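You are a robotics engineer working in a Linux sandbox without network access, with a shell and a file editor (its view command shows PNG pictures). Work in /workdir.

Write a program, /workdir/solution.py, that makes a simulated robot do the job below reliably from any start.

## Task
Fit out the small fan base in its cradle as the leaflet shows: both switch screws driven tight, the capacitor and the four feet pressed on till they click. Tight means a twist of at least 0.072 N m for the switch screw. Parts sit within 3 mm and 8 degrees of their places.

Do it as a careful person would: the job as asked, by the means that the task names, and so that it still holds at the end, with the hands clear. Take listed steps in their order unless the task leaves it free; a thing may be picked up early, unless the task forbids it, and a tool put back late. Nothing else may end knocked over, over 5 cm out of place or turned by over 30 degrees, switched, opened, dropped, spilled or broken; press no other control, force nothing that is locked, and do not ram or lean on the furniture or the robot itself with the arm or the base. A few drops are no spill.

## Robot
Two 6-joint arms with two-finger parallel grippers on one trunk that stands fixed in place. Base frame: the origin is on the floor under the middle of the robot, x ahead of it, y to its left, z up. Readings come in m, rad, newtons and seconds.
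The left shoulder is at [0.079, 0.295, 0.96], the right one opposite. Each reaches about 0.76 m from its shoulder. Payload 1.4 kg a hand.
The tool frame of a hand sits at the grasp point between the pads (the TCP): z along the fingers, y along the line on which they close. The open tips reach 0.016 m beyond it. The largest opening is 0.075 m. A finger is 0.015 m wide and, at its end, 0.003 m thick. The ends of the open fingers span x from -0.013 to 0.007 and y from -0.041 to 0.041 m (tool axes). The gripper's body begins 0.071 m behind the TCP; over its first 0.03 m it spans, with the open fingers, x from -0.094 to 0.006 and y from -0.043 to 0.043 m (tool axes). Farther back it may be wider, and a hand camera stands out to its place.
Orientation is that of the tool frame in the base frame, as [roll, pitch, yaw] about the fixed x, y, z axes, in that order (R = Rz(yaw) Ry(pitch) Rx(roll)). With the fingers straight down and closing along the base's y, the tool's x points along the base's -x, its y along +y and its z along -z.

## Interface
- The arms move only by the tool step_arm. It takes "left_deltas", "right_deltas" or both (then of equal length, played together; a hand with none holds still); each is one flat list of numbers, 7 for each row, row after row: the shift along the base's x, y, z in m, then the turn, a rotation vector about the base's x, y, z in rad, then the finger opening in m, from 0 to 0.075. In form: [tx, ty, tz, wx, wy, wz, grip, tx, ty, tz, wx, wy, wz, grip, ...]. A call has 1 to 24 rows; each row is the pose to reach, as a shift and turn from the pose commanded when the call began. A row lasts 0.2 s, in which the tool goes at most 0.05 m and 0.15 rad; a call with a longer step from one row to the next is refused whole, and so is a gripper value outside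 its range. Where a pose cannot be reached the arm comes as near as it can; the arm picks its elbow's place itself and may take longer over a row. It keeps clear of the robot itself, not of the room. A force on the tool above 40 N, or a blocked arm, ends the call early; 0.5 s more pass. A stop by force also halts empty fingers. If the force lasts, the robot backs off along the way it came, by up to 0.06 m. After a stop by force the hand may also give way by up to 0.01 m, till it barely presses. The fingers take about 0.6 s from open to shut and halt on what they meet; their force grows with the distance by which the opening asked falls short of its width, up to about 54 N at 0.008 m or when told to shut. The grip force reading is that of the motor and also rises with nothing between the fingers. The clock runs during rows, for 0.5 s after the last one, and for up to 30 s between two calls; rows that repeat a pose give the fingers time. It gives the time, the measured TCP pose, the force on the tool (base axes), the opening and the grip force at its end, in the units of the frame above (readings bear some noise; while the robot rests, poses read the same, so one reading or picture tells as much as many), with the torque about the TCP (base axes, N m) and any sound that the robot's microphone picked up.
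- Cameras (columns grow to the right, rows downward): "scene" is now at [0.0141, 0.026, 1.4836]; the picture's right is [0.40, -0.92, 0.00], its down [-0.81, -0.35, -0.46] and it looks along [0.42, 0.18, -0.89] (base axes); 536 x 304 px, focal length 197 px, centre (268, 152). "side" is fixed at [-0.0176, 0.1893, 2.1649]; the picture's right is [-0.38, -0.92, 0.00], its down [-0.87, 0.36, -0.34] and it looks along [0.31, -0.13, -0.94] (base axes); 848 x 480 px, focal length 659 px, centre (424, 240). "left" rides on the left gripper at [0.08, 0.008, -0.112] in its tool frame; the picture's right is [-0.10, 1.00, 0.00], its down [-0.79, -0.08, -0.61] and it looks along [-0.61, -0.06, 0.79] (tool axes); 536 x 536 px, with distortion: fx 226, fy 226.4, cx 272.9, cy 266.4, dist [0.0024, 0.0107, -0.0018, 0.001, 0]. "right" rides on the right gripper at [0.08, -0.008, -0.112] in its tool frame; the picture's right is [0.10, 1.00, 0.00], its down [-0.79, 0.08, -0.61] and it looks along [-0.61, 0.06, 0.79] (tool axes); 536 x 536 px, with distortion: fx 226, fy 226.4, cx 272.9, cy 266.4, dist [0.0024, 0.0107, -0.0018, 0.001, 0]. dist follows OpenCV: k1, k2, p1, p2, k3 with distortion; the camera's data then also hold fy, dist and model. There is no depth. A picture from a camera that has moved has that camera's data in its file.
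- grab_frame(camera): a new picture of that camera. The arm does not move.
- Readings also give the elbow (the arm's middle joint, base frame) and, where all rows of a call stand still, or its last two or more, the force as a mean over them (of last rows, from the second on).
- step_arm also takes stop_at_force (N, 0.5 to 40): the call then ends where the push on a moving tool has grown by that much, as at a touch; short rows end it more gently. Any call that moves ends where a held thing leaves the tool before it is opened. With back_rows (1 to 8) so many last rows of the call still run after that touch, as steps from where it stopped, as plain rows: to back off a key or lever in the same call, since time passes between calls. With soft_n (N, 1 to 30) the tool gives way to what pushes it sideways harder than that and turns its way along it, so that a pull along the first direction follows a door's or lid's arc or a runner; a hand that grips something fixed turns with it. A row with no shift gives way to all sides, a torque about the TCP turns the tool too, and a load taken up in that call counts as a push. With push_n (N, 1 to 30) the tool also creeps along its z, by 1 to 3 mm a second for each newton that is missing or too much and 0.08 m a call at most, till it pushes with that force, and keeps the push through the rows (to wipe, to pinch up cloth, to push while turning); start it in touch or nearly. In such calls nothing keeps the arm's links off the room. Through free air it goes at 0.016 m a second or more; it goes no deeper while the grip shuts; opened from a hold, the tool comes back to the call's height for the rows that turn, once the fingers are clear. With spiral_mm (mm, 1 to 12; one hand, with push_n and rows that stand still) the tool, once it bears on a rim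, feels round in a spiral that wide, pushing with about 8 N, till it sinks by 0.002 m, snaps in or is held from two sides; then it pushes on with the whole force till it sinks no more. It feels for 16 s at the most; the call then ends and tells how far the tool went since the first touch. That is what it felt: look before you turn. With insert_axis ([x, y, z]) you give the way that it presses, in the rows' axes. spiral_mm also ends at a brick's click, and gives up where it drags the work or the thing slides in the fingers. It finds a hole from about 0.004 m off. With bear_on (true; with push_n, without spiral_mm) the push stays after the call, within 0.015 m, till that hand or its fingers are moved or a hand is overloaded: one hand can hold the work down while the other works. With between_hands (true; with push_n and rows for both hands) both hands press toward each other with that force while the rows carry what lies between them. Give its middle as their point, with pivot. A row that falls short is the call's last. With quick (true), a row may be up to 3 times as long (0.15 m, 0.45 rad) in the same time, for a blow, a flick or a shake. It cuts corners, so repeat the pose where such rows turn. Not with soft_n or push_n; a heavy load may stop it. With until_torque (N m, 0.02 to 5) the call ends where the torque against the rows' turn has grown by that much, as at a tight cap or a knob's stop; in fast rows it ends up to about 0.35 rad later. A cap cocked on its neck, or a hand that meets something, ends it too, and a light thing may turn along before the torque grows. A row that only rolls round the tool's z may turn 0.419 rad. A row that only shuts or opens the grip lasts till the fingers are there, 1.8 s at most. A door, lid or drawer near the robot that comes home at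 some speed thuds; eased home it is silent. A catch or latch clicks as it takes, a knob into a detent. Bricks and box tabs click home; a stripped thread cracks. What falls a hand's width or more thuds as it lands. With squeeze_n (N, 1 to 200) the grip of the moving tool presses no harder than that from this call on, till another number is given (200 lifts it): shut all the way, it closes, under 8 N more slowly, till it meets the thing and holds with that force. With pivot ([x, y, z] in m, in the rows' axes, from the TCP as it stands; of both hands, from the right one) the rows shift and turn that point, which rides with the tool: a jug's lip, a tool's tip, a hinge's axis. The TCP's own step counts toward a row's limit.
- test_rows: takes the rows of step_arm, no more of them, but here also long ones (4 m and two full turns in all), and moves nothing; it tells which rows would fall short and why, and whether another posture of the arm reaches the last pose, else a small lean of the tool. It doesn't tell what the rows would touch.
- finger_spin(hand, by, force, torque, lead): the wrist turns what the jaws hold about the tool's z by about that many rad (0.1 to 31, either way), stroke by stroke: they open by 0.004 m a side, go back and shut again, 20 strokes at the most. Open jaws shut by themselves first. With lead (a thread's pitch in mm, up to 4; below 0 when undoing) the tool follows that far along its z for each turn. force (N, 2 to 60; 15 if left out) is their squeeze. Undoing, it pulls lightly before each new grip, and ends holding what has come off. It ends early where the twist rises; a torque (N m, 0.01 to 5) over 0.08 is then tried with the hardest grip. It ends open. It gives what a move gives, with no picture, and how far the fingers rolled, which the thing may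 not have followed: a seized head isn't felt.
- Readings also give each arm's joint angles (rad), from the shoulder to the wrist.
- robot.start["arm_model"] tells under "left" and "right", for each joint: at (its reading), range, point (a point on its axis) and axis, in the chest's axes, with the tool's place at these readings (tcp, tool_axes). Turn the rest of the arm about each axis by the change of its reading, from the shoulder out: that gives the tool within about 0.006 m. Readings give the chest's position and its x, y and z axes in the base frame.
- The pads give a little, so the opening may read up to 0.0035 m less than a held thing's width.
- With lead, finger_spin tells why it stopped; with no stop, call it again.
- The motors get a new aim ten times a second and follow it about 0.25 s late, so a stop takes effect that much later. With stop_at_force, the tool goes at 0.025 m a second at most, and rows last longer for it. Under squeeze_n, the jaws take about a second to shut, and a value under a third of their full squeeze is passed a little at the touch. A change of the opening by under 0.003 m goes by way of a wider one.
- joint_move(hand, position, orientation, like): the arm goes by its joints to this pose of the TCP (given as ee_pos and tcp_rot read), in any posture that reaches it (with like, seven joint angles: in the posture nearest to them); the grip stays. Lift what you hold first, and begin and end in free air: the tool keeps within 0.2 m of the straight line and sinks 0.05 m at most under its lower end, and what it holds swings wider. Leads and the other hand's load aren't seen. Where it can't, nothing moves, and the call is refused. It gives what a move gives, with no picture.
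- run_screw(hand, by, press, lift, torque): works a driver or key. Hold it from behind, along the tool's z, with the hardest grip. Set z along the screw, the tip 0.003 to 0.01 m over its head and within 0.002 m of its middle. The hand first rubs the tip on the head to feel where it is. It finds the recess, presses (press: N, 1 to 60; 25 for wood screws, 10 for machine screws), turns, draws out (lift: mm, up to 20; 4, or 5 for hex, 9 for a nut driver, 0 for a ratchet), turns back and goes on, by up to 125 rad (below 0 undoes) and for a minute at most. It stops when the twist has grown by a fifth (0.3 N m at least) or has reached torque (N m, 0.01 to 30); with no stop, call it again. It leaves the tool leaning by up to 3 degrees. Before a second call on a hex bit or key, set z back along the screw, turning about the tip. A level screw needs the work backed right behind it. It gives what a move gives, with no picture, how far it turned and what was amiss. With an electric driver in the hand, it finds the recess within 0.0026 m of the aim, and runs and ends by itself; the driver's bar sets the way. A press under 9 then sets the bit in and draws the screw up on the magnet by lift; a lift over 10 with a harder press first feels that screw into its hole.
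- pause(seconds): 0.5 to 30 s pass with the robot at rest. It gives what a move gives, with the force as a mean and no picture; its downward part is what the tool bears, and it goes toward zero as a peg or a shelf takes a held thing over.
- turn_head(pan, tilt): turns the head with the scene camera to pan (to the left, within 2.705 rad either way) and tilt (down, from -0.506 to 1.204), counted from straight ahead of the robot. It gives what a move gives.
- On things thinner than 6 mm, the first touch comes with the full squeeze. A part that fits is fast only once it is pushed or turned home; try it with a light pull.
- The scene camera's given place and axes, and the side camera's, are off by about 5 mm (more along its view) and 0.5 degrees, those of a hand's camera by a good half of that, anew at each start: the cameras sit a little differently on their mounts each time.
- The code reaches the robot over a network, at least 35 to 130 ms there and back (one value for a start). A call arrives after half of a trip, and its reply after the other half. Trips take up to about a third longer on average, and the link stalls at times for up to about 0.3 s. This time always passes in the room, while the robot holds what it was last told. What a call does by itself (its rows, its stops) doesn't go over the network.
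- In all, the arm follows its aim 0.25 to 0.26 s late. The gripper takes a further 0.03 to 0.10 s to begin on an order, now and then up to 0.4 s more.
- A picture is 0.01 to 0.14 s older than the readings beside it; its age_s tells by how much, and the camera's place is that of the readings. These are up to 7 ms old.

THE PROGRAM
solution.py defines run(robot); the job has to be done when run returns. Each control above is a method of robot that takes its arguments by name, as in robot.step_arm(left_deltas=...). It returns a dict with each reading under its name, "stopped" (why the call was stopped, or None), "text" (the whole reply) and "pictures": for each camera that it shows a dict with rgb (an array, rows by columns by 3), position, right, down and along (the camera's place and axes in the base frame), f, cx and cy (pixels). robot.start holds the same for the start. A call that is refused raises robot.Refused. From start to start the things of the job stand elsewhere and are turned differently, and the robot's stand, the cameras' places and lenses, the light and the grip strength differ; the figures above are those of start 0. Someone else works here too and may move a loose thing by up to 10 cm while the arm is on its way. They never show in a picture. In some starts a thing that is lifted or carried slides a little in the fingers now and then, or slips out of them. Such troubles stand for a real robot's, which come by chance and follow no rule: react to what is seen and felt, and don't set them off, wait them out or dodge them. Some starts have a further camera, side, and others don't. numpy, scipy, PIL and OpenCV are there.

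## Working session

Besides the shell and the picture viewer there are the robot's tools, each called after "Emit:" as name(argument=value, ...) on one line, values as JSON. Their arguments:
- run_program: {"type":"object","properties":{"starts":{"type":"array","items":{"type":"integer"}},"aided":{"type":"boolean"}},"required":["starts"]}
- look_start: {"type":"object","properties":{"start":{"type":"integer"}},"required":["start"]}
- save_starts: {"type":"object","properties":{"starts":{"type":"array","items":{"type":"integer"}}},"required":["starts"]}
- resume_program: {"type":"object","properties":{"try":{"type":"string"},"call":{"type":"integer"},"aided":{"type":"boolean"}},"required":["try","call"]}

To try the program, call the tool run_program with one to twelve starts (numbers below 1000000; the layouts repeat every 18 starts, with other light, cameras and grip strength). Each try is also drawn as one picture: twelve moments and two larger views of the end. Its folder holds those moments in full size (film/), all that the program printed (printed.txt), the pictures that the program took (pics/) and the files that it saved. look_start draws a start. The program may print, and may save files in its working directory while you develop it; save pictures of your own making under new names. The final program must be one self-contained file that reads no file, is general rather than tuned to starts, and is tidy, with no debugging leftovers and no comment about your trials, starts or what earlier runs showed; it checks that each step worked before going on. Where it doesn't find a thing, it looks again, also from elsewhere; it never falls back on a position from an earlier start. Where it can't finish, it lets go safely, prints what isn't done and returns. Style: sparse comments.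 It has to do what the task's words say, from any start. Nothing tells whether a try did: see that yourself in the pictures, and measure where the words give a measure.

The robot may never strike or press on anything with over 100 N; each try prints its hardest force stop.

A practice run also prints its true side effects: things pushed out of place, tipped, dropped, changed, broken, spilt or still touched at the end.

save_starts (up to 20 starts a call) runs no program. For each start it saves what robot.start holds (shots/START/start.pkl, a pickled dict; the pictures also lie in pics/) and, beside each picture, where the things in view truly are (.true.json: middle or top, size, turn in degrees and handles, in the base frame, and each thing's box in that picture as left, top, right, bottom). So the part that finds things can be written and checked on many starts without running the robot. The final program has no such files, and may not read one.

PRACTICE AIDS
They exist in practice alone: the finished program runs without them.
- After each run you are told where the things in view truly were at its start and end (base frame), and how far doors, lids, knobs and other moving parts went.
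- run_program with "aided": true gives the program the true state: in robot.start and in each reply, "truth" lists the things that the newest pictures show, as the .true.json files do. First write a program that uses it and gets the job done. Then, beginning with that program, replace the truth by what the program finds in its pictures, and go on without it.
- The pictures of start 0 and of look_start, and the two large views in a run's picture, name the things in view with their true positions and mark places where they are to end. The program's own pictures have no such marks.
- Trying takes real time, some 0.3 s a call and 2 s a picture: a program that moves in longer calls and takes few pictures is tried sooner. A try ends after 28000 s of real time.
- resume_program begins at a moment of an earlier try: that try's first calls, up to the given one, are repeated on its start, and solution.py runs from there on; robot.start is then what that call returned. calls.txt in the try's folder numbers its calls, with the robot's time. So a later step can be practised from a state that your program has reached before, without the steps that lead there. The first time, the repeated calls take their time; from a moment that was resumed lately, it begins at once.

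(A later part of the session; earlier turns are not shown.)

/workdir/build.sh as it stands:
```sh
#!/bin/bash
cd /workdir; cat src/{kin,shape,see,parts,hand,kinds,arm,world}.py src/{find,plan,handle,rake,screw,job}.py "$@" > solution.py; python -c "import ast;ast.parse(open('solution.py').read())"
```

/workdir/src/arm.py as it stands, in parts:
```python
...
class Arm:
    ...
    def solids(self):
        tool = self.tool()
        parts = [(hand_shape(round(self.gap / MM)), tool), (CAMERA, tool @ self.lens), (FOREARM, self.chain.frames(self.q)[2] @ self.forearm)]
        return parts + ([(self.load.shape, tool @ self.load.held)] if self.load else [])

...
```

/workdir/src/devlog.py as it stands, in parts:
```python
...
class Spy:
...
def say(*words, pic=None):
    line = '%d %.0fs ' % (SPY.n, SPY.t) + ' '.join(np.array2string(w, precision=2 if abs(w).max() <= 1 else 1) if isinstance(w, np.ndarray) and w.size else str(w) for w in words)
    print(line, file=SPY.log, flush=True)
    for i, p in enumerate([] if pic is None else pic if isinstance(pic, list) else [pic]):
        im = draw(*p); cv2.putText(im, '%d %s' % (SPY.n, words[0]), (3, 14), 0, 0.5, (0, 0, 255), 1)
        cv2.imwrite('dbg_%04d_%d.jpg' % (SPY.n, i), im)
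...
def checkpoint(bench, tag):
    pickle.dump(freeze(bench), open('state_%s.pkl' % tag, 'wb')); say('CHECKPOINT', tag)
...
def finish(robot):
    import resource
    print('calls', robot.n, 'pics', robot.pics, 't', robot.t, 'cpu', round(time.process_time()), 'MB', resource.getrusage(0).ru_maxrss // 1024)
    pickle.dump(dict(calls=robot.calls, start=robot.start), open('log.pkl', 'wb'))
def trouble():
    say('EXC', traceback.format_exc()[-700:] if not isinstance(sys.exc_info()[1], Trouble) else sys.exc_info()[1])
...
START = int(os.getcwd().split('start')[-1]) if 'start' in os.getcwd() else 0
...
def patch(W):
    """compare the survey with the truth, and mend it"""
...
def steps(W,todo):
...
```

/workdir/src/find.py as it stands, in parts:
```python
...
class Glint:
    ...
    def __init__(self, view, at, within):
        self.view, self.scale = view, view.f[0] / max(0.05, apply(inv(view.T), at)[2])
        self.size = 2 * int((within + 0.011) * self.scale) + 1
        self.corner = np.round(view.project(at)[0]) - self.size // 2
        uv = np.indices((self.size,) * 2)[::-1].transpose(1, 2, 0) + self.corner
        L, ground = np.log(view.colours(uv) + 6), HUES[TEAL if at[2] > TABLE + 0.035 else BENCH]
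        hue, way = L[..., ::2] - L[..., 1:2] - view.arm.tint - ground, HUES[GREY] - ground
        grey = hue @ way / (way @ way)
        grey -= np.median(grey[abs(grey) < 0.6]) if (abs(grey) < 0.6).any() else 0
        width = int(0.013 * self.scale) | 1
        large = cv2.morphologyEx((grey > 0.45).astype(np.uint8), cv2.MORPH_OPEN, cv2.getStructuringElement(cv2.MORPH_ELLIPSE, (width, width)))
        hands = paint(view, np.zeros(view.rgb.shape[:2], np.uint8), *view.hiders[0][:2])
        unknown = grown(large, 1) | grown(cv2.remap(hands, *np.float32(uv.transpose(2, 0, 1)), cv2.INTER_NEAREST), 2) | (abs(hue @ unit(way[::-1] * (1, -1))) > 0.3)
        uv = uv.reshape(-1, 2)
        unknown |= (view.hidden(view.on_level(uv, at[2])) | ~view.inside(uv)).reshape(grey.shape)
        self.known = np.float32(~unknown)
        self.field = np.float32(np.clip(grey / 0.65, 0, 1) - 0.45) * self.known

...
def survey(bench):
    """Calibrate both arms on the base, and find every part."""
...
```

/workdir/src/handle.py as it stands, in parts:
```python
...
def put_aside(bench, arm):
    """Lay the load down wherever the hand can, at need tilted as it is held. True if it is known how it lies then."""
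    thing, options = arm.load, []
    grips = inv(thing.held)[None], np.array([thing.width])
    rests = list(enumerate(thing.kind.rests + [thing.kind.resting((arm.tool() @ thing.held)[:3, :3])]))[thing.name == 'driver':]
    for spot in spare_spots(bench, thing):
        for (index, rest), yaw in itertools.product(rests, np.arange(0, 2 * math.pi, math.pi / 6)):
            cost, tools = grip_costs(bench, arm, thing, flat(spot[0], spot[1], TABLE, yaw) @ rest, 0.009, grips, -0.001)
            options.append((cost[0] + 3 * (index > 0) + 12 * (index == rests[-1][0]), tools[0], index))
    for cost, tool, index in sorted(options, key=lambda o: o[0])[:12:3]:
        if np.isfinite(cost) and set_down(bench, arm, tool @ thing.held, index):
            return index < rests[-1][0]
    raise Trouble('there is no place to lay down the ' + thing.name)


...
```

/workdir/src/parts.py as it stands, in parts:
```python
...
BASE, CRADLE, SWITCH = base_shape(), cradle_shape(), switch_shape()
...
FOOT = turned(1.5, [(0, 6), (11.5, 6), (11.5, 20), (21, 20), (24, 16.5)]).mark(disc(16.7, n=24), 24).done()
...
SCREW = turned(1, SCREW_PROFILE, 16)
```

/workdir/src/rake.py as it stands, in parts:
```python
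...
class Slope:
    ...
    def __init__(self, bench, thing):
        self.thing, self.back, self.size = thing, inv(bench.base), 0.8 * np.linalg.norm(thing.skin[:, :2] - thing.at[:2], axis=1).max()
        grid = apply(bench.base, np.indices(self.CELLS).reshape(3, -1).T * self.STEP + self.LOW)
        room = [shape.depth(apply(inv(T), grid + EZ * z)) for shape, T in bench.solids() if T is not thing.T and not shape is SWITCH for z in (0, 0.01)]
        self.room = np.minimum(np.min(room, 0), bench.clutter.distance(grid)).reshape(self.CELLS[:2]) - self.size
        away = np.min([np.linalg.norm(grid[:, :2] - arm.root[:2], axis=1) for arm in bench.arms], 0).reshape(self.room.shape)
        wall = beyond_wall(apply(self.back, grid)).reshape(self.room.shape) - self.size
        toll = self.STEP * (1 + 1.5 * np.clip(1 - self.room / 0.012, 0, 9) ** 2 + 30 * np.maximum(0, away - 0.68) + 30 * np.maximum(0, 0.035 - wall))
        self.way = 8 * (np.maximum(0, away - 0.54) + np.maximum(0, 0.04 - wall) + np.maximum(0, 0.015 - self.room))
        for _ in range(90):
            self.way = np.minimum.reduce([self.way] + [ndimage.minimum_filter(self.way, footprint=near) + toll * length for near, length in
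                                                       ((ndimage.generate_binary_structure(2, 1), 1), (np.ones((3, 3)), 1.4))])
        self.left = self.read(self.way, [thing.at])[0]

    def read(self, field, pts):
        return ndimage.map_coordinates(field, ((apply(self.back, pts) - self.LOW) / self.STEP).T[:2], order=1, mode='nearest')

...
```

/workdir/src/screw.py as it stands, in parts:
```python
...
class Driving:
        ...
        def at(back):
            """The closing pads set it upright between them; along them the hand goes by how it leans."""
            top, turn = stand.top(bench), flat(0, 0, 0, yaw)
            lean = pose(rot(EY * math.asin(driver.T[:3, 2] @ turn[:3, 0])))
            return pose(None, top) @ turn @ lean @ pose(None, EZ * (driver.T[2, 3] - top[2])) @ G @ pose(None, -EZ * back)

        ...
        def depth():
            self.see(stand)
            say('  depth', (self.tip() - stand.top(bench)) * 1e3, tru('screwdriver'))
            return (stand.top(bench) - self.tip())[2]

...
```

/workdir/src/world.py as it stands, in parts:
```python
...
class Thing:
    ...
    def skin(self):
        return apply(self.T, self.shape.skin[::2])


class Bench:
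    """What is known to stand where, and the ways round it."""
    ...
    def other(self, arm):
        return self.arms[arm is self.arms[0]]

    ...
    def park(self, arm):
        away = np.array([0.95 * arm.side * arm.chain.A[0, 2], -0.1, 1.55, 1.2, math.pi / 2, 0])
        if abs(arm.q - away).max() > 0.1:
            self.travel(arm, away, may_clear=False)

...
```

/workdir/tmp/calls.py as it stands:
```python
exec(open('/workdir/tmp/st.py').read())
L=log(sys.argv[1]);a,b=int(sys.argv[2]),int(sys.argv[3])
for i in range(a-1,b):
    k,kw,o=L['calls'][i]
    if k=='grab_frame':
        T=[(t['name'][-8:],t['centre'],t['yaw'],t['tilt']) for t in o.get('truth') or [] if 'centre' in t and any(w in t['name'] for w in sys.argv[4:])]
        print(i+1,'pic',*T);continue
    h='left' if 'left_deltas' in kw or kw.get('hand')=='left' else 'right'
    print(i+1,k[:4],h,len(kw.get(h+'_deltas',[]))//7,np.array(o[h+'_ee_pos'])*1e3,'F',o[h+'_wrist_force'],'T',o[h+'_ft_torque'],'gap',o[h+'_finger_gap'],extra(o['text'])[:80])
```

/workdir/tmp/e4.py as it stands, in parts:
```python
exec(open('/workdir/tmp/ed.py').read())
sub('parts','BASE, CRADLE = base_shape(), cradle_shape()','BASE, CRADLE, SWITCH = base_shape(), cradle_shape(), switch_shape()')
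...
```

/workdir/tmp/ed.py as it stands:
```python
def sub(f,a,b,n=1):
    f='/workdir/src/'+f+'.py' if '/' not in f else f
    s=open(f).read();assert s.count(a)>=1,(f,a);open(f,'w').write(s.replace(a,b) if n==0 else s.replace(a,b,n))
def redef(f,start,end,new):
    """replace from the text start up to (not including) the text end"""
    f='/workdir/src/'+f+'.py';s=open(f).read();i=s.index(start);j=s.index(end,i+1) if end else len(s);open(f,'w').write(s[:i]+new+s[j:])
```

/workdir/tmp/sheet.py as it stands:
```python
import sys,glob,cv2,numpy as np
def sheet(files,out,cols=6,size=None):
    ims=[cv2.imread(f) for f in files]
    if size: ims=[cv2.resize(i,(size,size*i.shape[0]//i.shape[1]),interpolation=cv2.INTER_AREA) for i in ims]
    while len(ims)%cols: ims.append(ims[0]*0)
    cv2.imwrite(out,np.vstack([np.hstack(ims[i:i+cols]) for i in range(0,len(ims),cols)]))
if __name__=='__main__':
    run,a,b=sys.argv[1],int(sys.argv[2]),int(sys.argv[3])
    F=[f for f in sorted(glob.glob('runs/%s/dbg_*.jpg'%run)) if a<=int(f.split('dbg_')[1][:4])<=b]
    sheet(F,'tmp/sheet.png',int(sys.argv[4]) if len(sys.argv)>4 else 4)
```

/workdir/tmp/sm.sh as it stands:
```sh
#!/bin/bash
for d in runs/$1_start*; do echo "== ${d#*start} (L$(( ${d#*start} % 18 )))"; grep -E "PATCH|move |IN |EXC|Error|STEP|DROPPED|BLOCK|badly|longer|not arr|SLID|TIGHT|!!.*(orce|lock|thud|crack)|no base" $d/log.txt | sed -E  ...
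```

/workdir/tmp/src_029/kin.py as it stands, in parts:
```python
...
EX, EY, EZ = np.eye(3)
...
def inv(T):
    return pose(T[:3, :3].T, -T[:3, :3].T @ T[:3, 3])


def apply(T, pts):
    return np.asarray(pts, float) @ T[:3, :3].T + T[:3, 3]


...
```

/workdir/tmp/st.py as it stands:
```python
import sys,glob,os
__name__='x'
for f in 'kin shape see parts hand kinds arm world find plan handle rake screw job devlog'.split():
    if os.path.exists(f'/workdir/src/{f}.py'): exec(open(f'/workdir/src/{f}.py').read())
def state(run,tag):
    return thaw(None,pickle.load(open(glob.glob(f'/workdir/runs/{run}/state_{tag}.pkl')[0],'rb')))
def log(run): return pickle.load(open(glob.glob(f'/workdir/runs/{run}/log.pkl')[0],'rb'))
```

Emit:
run_program(starts=[90,93], aided=true)

```text
start 90: the program ran to its end; ended at 294 s after 170 calls; force stops 0; side effects: none; picture: runs/031_start90/film.png
truly, at the start (base frame, m): red piano key middle [0.424, 0.286, 0.753], turned 80.0 degrees; white piano key middle [0.444, 0.33, 0.753], turned -173.0 degrees; yellow piano key middle [0.444, -0.005, 0.753], turned 131.0 degrees; blue piano key middle [0.397, 0.219, 0.753], turned 142.0 degrees; piano switch middle [0.426, 0.114, 0.751], turned -80.0 degrees; ballast weight middle [0.42, -0.194, 0.749], turned -70.0 degrees; terminal block middle [0.381, -0.06, 0.747], turned 44.0 degrees; cord grommet middle [0.408, 0.442, 0.748], turned 180.0 degrees; vented base plate middle [0.572, 0.422, 0.758], turned -69.0 degrees; switch screw middle [0.642, 0.002, 0.748], turned -19.0 degrees; run capacitor middle [0.36, 0.036, 0.753], turned -83.0 degrees; push-in foot middle [0.652, -0.081, 0.752], turned 26.0 degrees; push-in foot middle [0.405, -0.139, 0.752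], turned 92.0 degrees; push-in foot middle [0.445, -0.14, 0.752], turned 106.0 degrees; push-in foot middle [0.45, -0.088, 0.752], turned 71.0 degrees; rocker switch middle [0.42, -0.468, 0.755], turned -95.0 degrees
truly, at the end (base frame, m): red piano key middle [0.424, 0.286, 0.753], turned 80.0 degrees; white piano key middle [0.444, 0.33, 0.753], turned -173.0 degrees; yellow piano key middle [0.444, -0.005, 0.753], turned 131.0 degrees; blue piano key middle [0.397, 0.219, 0.753], turned 142.0 degrees; piano switch middle [0.359, -0.229, 0.751], turned -90.0 degrees; ballast weight middle [0.42, -0.194, 0.749], turned -70.0 degrees; terminal block middle [0.381, -0.06, 0.747], turned 44.0 degrees; cord grommet middle [0.408, 0.442, 0.748], turned 180.0 degrees; vented base plate middle [0.572, 0.422, 0.758], turned -69.0 degrees; switch screw middle [0.613, -0.02, 0.743], turned -9.0 degrees; switch screw middle [0.633, 0.003, 0.743], turned -53.0 degrees; run capacitor middle [0.36, 0.036, 0.753], turned -83.0 degrees; push-in foot middle [0.652, -0.081, 0.752], turned 26.0 degrees; push-in foot middle [0.405, -0.139, 0.752], turned 92.0 degrees; push-in foot middle [0.445, -0.14, 0.752], turned 106.0 degrees; push-in foot middle [0.45, -0.088, 0.752], turned 71.0 degrees
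calls 170 pics 67 t 293.8 cpu 27 MB 205

start 93: the program ran to its end; ended at 258 s after 134 calls; force stops 0; side effects: none; picture: runs/031_start93/film.png
truly, at the start (base frame, m): red piano key middle [0.298, 0.251, 0.753], turned 95.0 degrees; white piano key middle [0.307, 0.197, 0.753], turned -82.0 degrees; yellow piano key middle [0.325, -0.027, 0.753], turned -177.0 degrees; blue piano key middle [0.32, 0.146, 0.753], turned 89.0 degrees; piano switch middle [0.392, 0.007, 0.751], turned -81.0 degrees; ballast weight middle [0.599, -0.039, 0.749], turned -23.0 degrees; terminal block middle [0.38, -0.174, 0.747], turned 23.0 degrees; cord grommet middle [0.317, 0.407, 0.748], turned -38.0 degrees; vented base plate middle [0.493, 0.448, 0.755], turned 123.0 degrees; switch screw middle [0.324, -0.189, 0.748], turned 158.0 degrees; switch screw middle [0.542, -0.041, 0.748], turned -126.0 degrees; run capacitor middle [0.333, -0.114, 0.753], turned -46.0 degrees; push-in foot middle [0.618, 0.076, 0.752], turned 57.0 degrees; push-in foot middle [0.607, -0.105, 0.752], turned -174.0 degrees; push-in foot middle [0.318, 0.039, 0.752], turned -156.0 degrees; push-in foot middle [0.468, -0.194, 0.752], turned 149.0 degrees
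truly, at the end (base frame, m): red piano key middle [0.298, 0.251, 0.753], turned 95.0 degrees; white piano key middle [0.307, 0.197, 0.753], turned -82.0 degrees; yellow piano key middle [0.325, -0.027, 0.753], turned -177.0 degrees; blue piano key middle [0.32, 0.146, 0.753], turned 89.0 degrees; piano switch middle [0.369, 0.009, 0.751], turned -59.0 degrees; ballast weight middle [0.599, -0.039, 0.749], turned -23.0 degrees; terminal block middle [0.38, -0.174, 0.747], turned 23.0 degrees; cord grommet middle [0.317, 0.407, 0.748], turned -38.0 degrees; vented base plate middle [0.493, 0.448, 0.755], turned 123.0 degrees; switch screw middle [0.324, -0.189, 0.748], turned 158.0 degrees; switch screw middle [0.542, -0.041, 0.748], turned -126.0 degrees; run capacitor middle [0.333, -0.114, 0.753], turned -46.0 degrees; push-in foot middle [0.64, 0.024, 0.752], turned 19.0 degrees; push-in foot middle [0.607, -0.105, 0.752], turned -174.0 degrees; push-in foot middle [0.318, 0.039, 0.752], turned -156.0 degrees; push-in foot middle [0.468, -0.194, 0.752], turned 149.0 degrees
calls 134 pics 50 t 258.4 cpu 27 MB 238
```

```bash
cd /workdir; for s in 90 93; do echo == $s; cut -c1-230 runs/031_start$s/log.txt; done; python tmp/sheet.py 031_start90 60 200 6
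```

```text
== 90
41 78s search [('screw', 0, 9.0), ('blue key', 0, 8.3), ('red key', 0, 7.7), ('grommet', 0, 7.4), ('screw', 0, 6.4), ('driver', 0, 4.4)] missing []
43 88s search [('screw', 0, 9.0), ('blue key', 0, 8.3), ('red key', 0, 7.7), ('grommet', 0, 7.4), ('screw', 0, 6.4), ('driver', 0, 5.5)] missing []
43 88s screw ways 0 score 69 lead 0.5 [0. 0. 1.] [([0.642, 0.002, 0.748], -19.0, 0)]
47 99s screw ways 0 score 86 lead 7.3 [0. 0. 1.] [([0.642, 0.002, 0.748], -19.0, 0)]
47 99s screw ways 0 score 100 lead 13.6 [0. 0. 1.] [([0.695, 0.029, 0.748], -19.0, 0)]
47 99s CHECKPOINT survey
47 99s stroke screw right cost -5.3 [-135.2   50.   180.     0.     0.     0.2  -54.8] ['screw']
52 120s confirm switch share 0.98 presence 0.99 base 0.95 [ 0.14 -0.1  -0.11]
61 128s take switch right q2 1.27 slack 24 room 7 off 0.9 n 2 [-1.5  0.4 -0.6  5.  -0.5  1.1] gap 27.0 of 27.3 share 0.83 base 0.87
63 130s gauge share 0.79 n 220 base 0.93 [-0.2 -0.3 -0.2 -3.2  3.2 -0.3]
63 130s stroke screw right cost -5.3 [-135.2   50.   180.     0.     0.     0.2  -54.8] ['screw']
91 154s  over along -1 aside 0.6 z 4.7 base 0.00 [([0.695, 0.029, 0.748], -19.0, 0)] [([0.698, 0.033, 0.812], 123.0, 90), ([0.695, 0.029, 0.748], -19.0, 0), ([0.642, 0.002, 0.748], -19.0, 0)]
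93 156s  down along -1 aside 0.2 z -0.6 base 0.00 [([0.695, 0.029, 0.748], -19.0, 0)] [([0.698, 0.032, 0.809], 111.0, 90), ([0.695, 0.029, 0.748], -19.0, 0), ([0.642, 0.002, 0.748], -19.0, 0)]
95 160s  draw along 16 aside 0.6 z 0.2 base 0.00 [([0.686, 0.021, 0.743], -46.0, 78)] [([0.685, 0.022, 0.809], -178.0, 90), ([0.686, 0.021, 0.743], -46.0, 78), ([0.642, 0.002, 0.748], -19.0, 0)]
97 164s  draw along 35 aside -0.9 z 0.1 base 0.00 [([0.672, 0.008, 0.743], -46.0, 78)] [([0.671, 0.01, 0.809], -157.0, 90), ([0.672, 0.008, 0.743], -46.0, 78), ([0.642, 0.002, 0.748], -19.0, 0)]
99 168s  draw along 53 aside 0.4 z 0.2 base 0.00 [([0.659, -0.005, 0.743], -48.0, 78)] [([0.659, -0.005, 0.809], -135.0, 90), ([0.659, -0.005, 0.743], -48.0, 78), ([0.642, 0.002, 0.748], -19.0, 0)]
100 170s search [] missing ['screw']
103 177s search [] missing ['screw']
108 190s search [] missing ['screw']
110 192s search [('screw', 1, 0.5)] missing []
114 204s search [('screw', 1, 0.5)] missing []
114 204s screw ways 1 score 76 lead 7.8 [-0.7  -0.7   0.17] [([0.658, -0.005, 0.743], -48.0, 78)]
114 204s raked screw 1 [  89.9 -145.8] [ 0.65 -0.    0.74] [([0.658, -0.005, 0.743], -48.0, 78)]
114 204s stroke screw right cost -6.4 [-150.2   50.   180.     0.     0.     0.8  -71.7] ['screw']
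141 227s  over along -1 aside 0.1 z 3.0 base 0.00 [([0.662, -0.009, 0.744], -113.0, 77)] [([0.664, -0.001, 0.811], 66.0, 90), ([0.662, -0.009, 0.744], -113.0, 77), ([0.642, 0.002, 0.748], -19.0, 0)]
143 228s  down along -0 aside -0.1 z -1.2 base 0.00 [([0.662, -0.009, 0.744], -113.0, 77)] [([0.664, -0.001, 0.809], 60.0, 89), ([0.662, -0.009, 0.744], -113.0, 77), ([0.642, 0.002, 0.748], -19.0, 0)]
145 232s  draw along 17 aside -0.3 z -0.3 base 0.00 [([0.65, -0.01, 0.743], -4.0, 78)] [([0.647, -0.008, 0.809], -180.0, 90), ([0.65, -0.01, 0.743], -4.0, 78), ([0.642, 0.002, 0.748], -19.0, 0)]
147 237s  draw along 36 aside -1.7 z -0.5 base 0.00 [([0.633, 0.003, 0.743], -53.0, 78)] [([0.629, -0.016, 0.809], 171.0, 90), ([0.63, -0.015, 0.743], 175.0, 78), ([0.633, 0.003, 0.743], -53.0, 78)]
149 241s  draw along 54 aside -0.5 z -0.3 base 0.00 [([0.633, 0.003, 0.743], -53.0, 78)] [([0.614, -0.027, 0.809], -166.0, 90), ([0.613, -0.02, 0.743], -9.0, 78), ([0.633, 0.003, 0.743], -53.0, 78)]
150 243s search [] missing ['screw']
152 247s search [] missing ['screw']
156 259s search [('screw', 1, 1.1)] missing []
160 271s search [('screw', 1, 1.6)] missing []
160 271s screw ways 1 score 73 lead 14.0 [-0.25 -0.95  0.17] [([0.613, -0.02, 0.743], -9.0, 78)]
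160 271s raked screw 1 [  48.  -161.8] [ 0.61 -0.02  0.74] [([0.613, -0.02, 0.743], -9.0, 78)]
169 291s set down [-3.   0.5  1.7] [ 0.36 -0.23  0.75] [([0.359, -0.229, 0.751], -90.0, 0)]
169 291s STEP K real 248 s
169 291s CHECKPOINT K
== 93
43 81s search [('terminal', 0, 8.8), ('blue key', 0, 8.6), ('grommet', 0, 7.7), ('screw', 0, 5.5), ('red key', 0, 5.0), ('screw', 0, 4.5), ('driver', 0, 2.2)] missing ['foot']
46 94s search [('blue key', 0, 8.6), ('screw', 0, 8.3), ('grommet', 0, 7.7), ('screw', 0, 5.5), ('red key', 0, 5.0), ('driver', 0, 2.2)] missing ['foot']
51 108s search [('blue key', 0, 8.6), ('screw', 0, 8.3), ('grommet', 0, 7.7), ('screw', 0, 5.5), ('red key', 0, 5.0), ('driver', 0, 4.0)] missing ['foot']
55 119s search [('grommet', 0, 7.7), ('screw', 0, 5.5), ('red key', 0, 5.0), ('driver', 0, 4.0)] missing ['foot']
58 128s search [('grommet', 0, 7.7), ('screw', 0, 5.5), ('red key', 0, 5.4), ('driver', 0, 4.0)] missing ['foot']
61 136s search [('screw', 0, 5.5), ('red key', 0, 5.4), ('driver', 0, 4.0)] missing ['foot']
63 140s search [('screw', 0, 5.5), ('red key', 0, 5.4), ('driver', 0, 4.0)] missing ['foot']
65 142s search [('screw', 0, 5.5), ('red key', 0, 5.4), ('foot', 0, 4.2), ('driver', 0, 4.0)] missing []
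67 144s search [('screw', 0, 5.5), ('red key', 0, 5.4), ('driver', 0, 4.0)] missing []
67 144s screw ways 0 score 84 lead 14.5 [0. 0. 1.] [([0.324, -0.189, 0.748], 158.0, 0)]
67 144s screw ways 2 score 81 lead 4.7 [ 0.  0. -1.] [([0.542, -0.041, 0.748], -126.0, 0)]
70 154s screw ways 0 score 73 lead 24.8 [0. 0. 1.] [([0.542, -0.041, 0.748], -126.0, 0)]
70 154s CHECKPOINT survey
70 154s stroke foot right cost -4.9 [-89.2  50.  165.    0.    1.    0.  -59.4] ['foot']
73 170s confirm switch share 0.85 presence 0.97 base 0.84 [ 0.01  0.26 -0.12]
84 178s take switch right q2 1.82 slack 24 room 6 off 0.6 n 3 [ -0.    0.4  -0.3 -14.7   6.4  -3.3] gap 27.0 of 27.3 share 0.76 base 0.00
86 180s gauge share 0.79 n 213 base 0.86 [ 0.  -0.   0.  15.5  0.5 -1.7]
86 180s stroke foot right cost -4.8 [-89.2  50.  165.    0.    1.    0.1 -59.4] ['foot']
104 199s  over along -0 aside 2.1 z 5.6 base 0.00 [([0.618, 0.076, 0.752], 57.0, 0)] [([0.624, 0.098, 0.812], 98.0, 89)]
106 200s  down along 0 aside -0.4 z 1.0 base 0.00 [([0.618, 0.076, 0.752], 57.0, 0)] [([0.623, 0.098, 0.809], 90.0, 89)]
108 204s  draw along 20 aside 7.4 z 1.1 base 0.00 [([0.635, 0.043, 0.752], -4.0, 180)] [([0.629, 0.079, 0.809], 141.0, 90)]
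110 209s  draw along 34 aside 0.4 z 0.8 base 0.00 [([0.635, 0.043, 0.752], -4.0, 180)] [([0.623, 0.065, 0.809], 94.0, 90)]
112 213s  draw along 47 aside -0.1 z 1.0 base 0.00 [([0.636, 0.042, 0.753], -4.0, 172)] [([0.623, 0.052, 0.809], 60.0, 90)]
114 217s  draw along 71 aside 3.1 z 0.7 base 0.00 [([0.641, 0.024, 0.753], 18.0, 173)] [([0.626, 0.029, 0.809], 133.0, 90)]
115 219s search [] missing ['foot']
120 232s search [('foot', 0, 1.5)] missing []
122 235s search [('foot', 3, 1.4)] missing []
122 235s raked foot 3 [ 126.2 -116.6] [0.65 0.01 0.75] [([0.64, 0.024, 0.752], 19.0, 180)]
123 239s not arrived [-71.8 -34.8   0.5  21.8  25.7 -94.1]
133 254s set down [-1.4 -0.6  2.2] [0.38 0.   0.75] [([0.369, 0.009, 0.751], -59.0, 0)]
133 254s STEP K real 128 s
133 254s CHECKPOINT K
```

View /workdir/tmp/sheet.png

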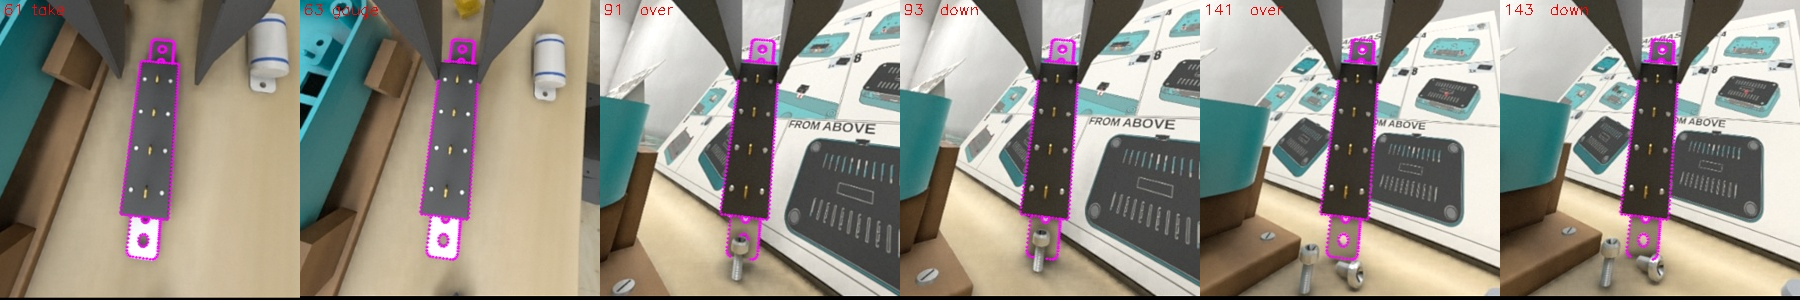

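```bash
cd /workdir; ls runs/031_start93/pics | tail -12 | tr '\n' ' '; ls runs/031_start90/pics | sed -n 30,200p | grep png | tr '\n' ' '; python tmp/calls.py 031_start93 114 126 foot | cut -c1-220
```

```text
135_right.json 135_right.png 137_right.json 137_right.png 139_right.json 139_right.png 146_left.json 146_left.png 148_left.json 148_left.png 156_right.json 156_right.png 038_right.png 041_right.png 043_right.png 046_right.png 048_right.png 051_right.png 055_right.png 060_left.png 067_right.png 071_right.png 074_right.png 076_right.png 079_right.png 083_right.png 085_right.png 087_right.png 089_right.png 091_right.png 094_right.png 096_right.png 098_right.png 100_right.png 102_right.png 104_right.png 107_right.png 109_right.png 110_right.png 112_right.png 114_right.png 117_right.png 119_right.png 124_right.png 130_left.png 132_left.png 137_right.png 139_right.png 141_right.png 143_right.png 146_right.png 148_right.png 150_right.png 152_right.png 154_right.png 156_right.png 158_right.png 160_right.png 163_right.png 165_right.png 166_right.png 168_right.png 170_right.png 172_right.png 175_right.png 178_right.png 183_left.png 188_right.png 193_right.png 114 pic ('-in foot', [0.641, 0.024, 0.753], 18.0, 173) ('-in foot', [0.607, -0.105, 0.752], -174.0, 0) ('-in foot', [0.318, 0.039, 0.752], -156.0, 0) ('-in foot', [0.468, -0.194, 0.752], 149.0, 0)
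115 step right 6 [621.8  17.6 893. ] F [-1.1, -0.7, -3.6] T [0.0, -0.09, 0.03] gap 0.027 
116 step right 24 [ 235.2 -546.2 1122.8] F [2.2, -1.8, 3.9] T [-0.06, -0.11, 0.09] gap 0.027 
117 step right 3 [ 233.9 -545.4 1080.3] F [2.4, -3.8, 4.8] T [0.04, 0.06, 0.02] gap 0.027 
118 step left 20 [626.6 153.2 909.2] F [-11.7, 2.6, -2.4] T [0.03, 0.07, 0.07] gap 0.0198 
119 step left 5 [602.2  -2.8 851.6] F [-8.2, 5.0, 0.0] T [0.0, 0.11, 0.04] gap 0.0198 
120 pic ('-in foot', [0.64, 0.024, 0.752], 19.0, 180) ('-in foot', [0.607, -0.105, 0.752], -174.0, 0) ('-in foot', [0.318, 0.039, 0.752], -156.0, 0) ('-in foot', [0.468, -0.194, 0.752], 149.0, 0)
121 step left 6 [622.1 -22.3 821.8] F [4.3, -1.8, -0.3] T [0.01, 0.09, -0.12] gap 0.0198 
122 pic ('-in foot', [0.64, 0.024, 0.752], 19.0, 180) ('-in foot', [0.607, -0.105, 0.752], -174.0, 0) ('-in foot', [0.318, 0.039, 0.752], -156.0, 0) ('-in foot', [0.468, -0.194, 0.752], 149.0, 0)
123 step right 17 [406.9 -50.8 799.3] F [0.9, 0.4, 1.6] T [-0.1, -0.01, 0.07] gap 0.027 
124 join right 0 [407.3 -50.3 799.5] F [0.1, -0.1, -0.5] T [0.01, -0.01, -0.01] gap 0.027 
125 step left 23 [ 263.4  553.9 1076.7] F [2.0, 2.2, 3.2] T [0.13, -0.02, -0.03] gap 0.0198 
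126 step left 2 [ 237.9  548.1 1081.4] F [2.7, 2.3, 3.7] T [0.13, 0.0, -0.04] gap 0.0198 
```

```bash
cd /workdir; python - <<'E'
import cv2,numpy as np
f=['runs/031_start93/pics/146_left.png','runs/031_start93/pics/148_left.png','runs/031_start90/pics/130_left.png','runs/031_start90/pics/183_left.png','runs/031_start90/pics/124_right.png','runs/031_start93/pics/139_right.png']
im=[cv2.imread(x)[::-1,::-1] for x in f]
cv2.imwrite('tmp/sheet.png',np.vstack([np.hstack(im[:3]),np.hstack(im[3:])]))
E
```

```text
(no output)
```

View /workdir/tmp/sheet.png

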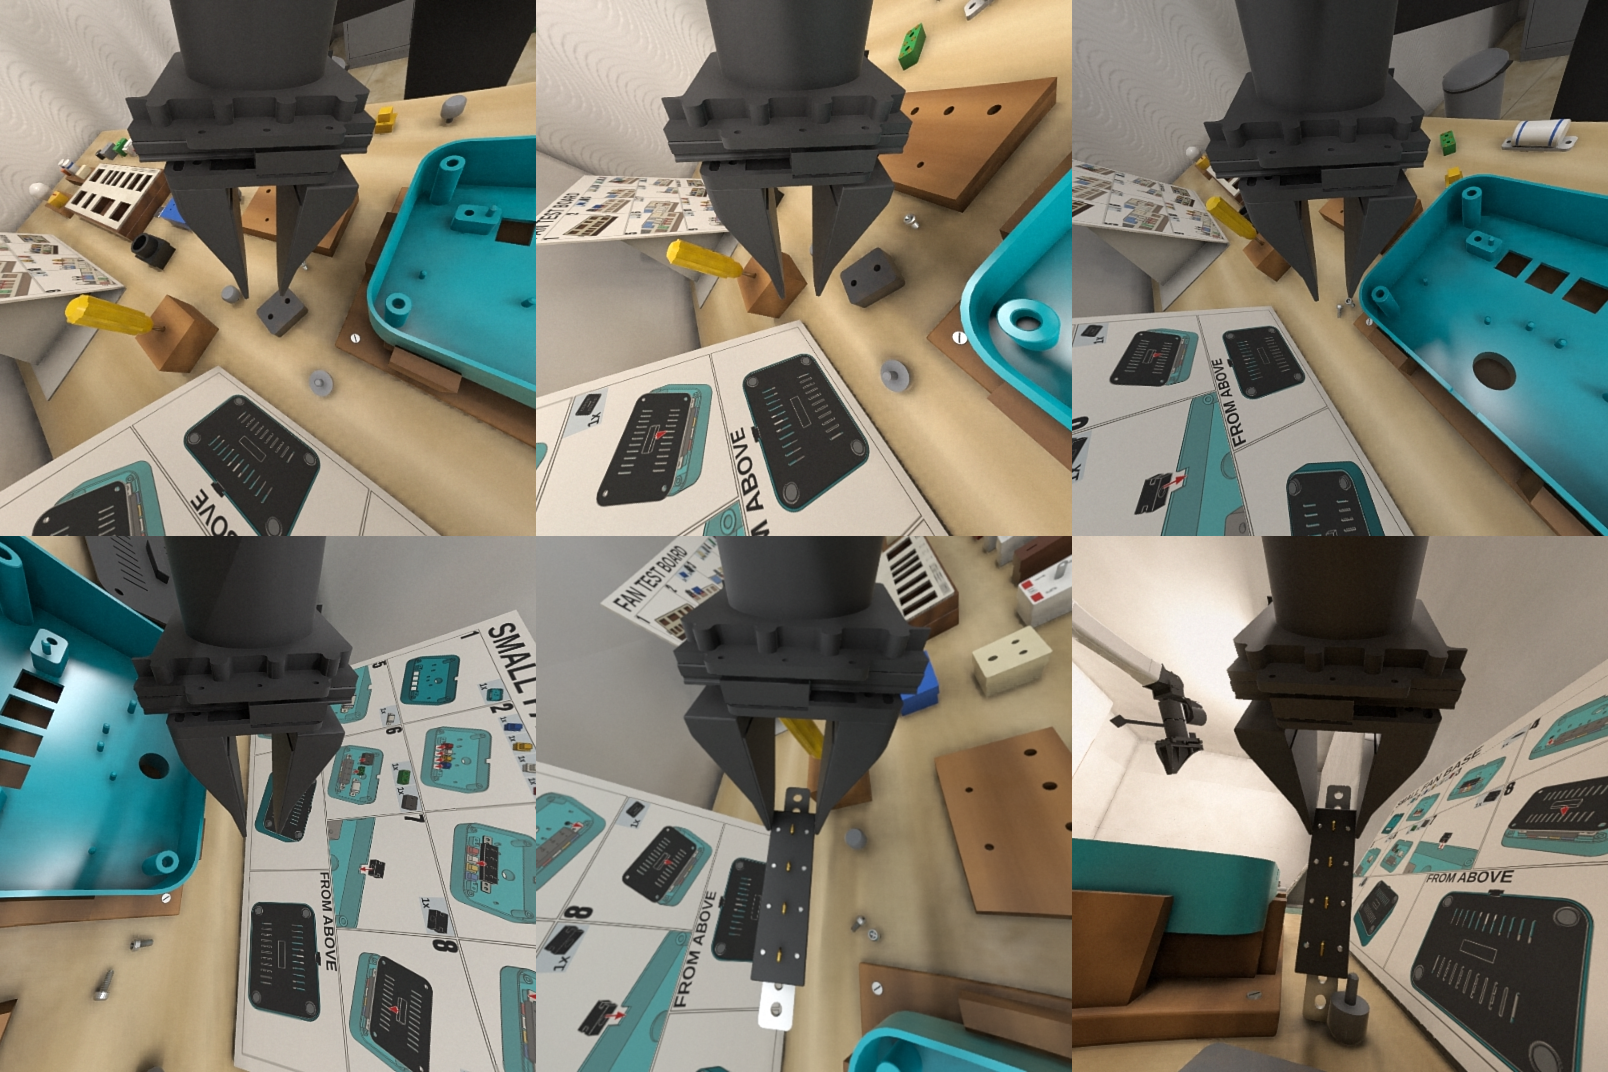

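```bash
cd /workdir; cat > tmp/p1.py <<'E'
exec(open('/workdir/tmp/ed.py').read())
sub('handle','''    thing, options = arm.load, []
''','''    thing, options = arm.load, []
    bench.park(bench.other(arm))
''')
sub('rake','''        self.thing, self.back, self.size = thing, inv(bench.base), 0.8 * np.linalg.norm(thing.skin[:, :2] - thing.at[:2], axis=1).max()
''','''        self.thing, self.back = thing, inv(bench.base)
        size = thing.shape.ball[3] if thing.kind.round else 0.8 * np.linalg.norm(thing.skin[:, :2] - thing.at[:2], axis=1).max()
''')
sub('rake','- self.size','- size',0)
sub('rake','''        room = [shape.depth(apply(inv(T), grid + EZ * z)) for shape, T in bench.solids() if T is not thing.T and not shape is SWITCH for z in (0, 0.01)]''',
'''        room = [shape.depth(apply(inv(T), grid + EZ * z)) - 0.006 * (shape in (SCREW, FOOT))
                for shape, T in bench.solids() if T is not thing.T and shape is not SWITCH for z in (0, 0.01)]''')
E
python tmp/p1.py; cat > tmp/e.py <<'E'
FEET=['B',11,12,13,14,15]
TODO={0:[4,5,6,'D'],1:[10,4,5,'G'],3:FEET,4:[0,2,4,5,6,'D'],5:[8,4,5,'G'],6:[4,5,6,'D'],7:FEET,8:[9,4,5,'G'],11:FEET,13:[2,9,4,5,6],15:[9,4,5,'G'],16:[4,5,6,'D']}
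CAP=1350
def run(robot):
    robot=Spy(robot)
    try:
        W=Bench(robot);survey(W);patch(W);checkpoint(W,'survey')
        steps(W,['K']+TODO[START%18])
        for a in W.arms: W.park(a)
    except Enough: say('CAP')
    except Exception: trouble()
    finish(robot)
E
./build.sh src/devlog.py tmp/e.py; python tmp/names.py; sed -i 's/PATCH|move /PATCH|stroke |raked|MISHAP|move /' tmp/sm.sh; timeout 300 python tmp/dry.py 7 "['K']" | grep "stroke\|raked\|EXC\|STEP" | cut -c1-150
```

```text
undefined {'STATE'}
0 0s stroke foot left cost -5.2 [179.4  50.  180.    0.    0.    0.  -52. ] ['foot', 'foot']
7 0s stroke foot left cost -5.1 [179.4  50.  180.   -8.6   0.1   0.  -52. ] ['foot', 'foot']
18 0s raked foot 1 [  19.  -153.5] [ 0.63 -0.01  0.75] []
18 0s stroke foot left cost -4.9 [179.4  50.  180.   -8.6   0.1   0.  -50.1] ['foot', 'foot']
29 0s raked foot 1 [ -31. -153.] [ 0.58 -0.01  0.75] []
29 0s stroke foot left cost -4.7 [ 179.4   50.  -165.    -8.6    0.5    0.   -51.6] ['foot', 'foot']
40 0s raked foot 1 [ -81.  -152.5] [ 0.53 -0.01  0.75] []
40 0s stroke foot left cost -6.8 [179.4  40.  180.    0.    0.    1.2 -83.8] ['foot']
51 0s raked foot 0 [  84.  -148.6] [ 0.69 -0.    0.75] []
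51 0s stroke foot left cost -4.0 [-165.6   50.   180.    -8.6    0.8    0.5  -53.7] ['foot']
62 0s raked foot 0 [  35.6 -161. ] [ 0.64 -0.02  0.75] []
70 0s STEP K real 18 s
```

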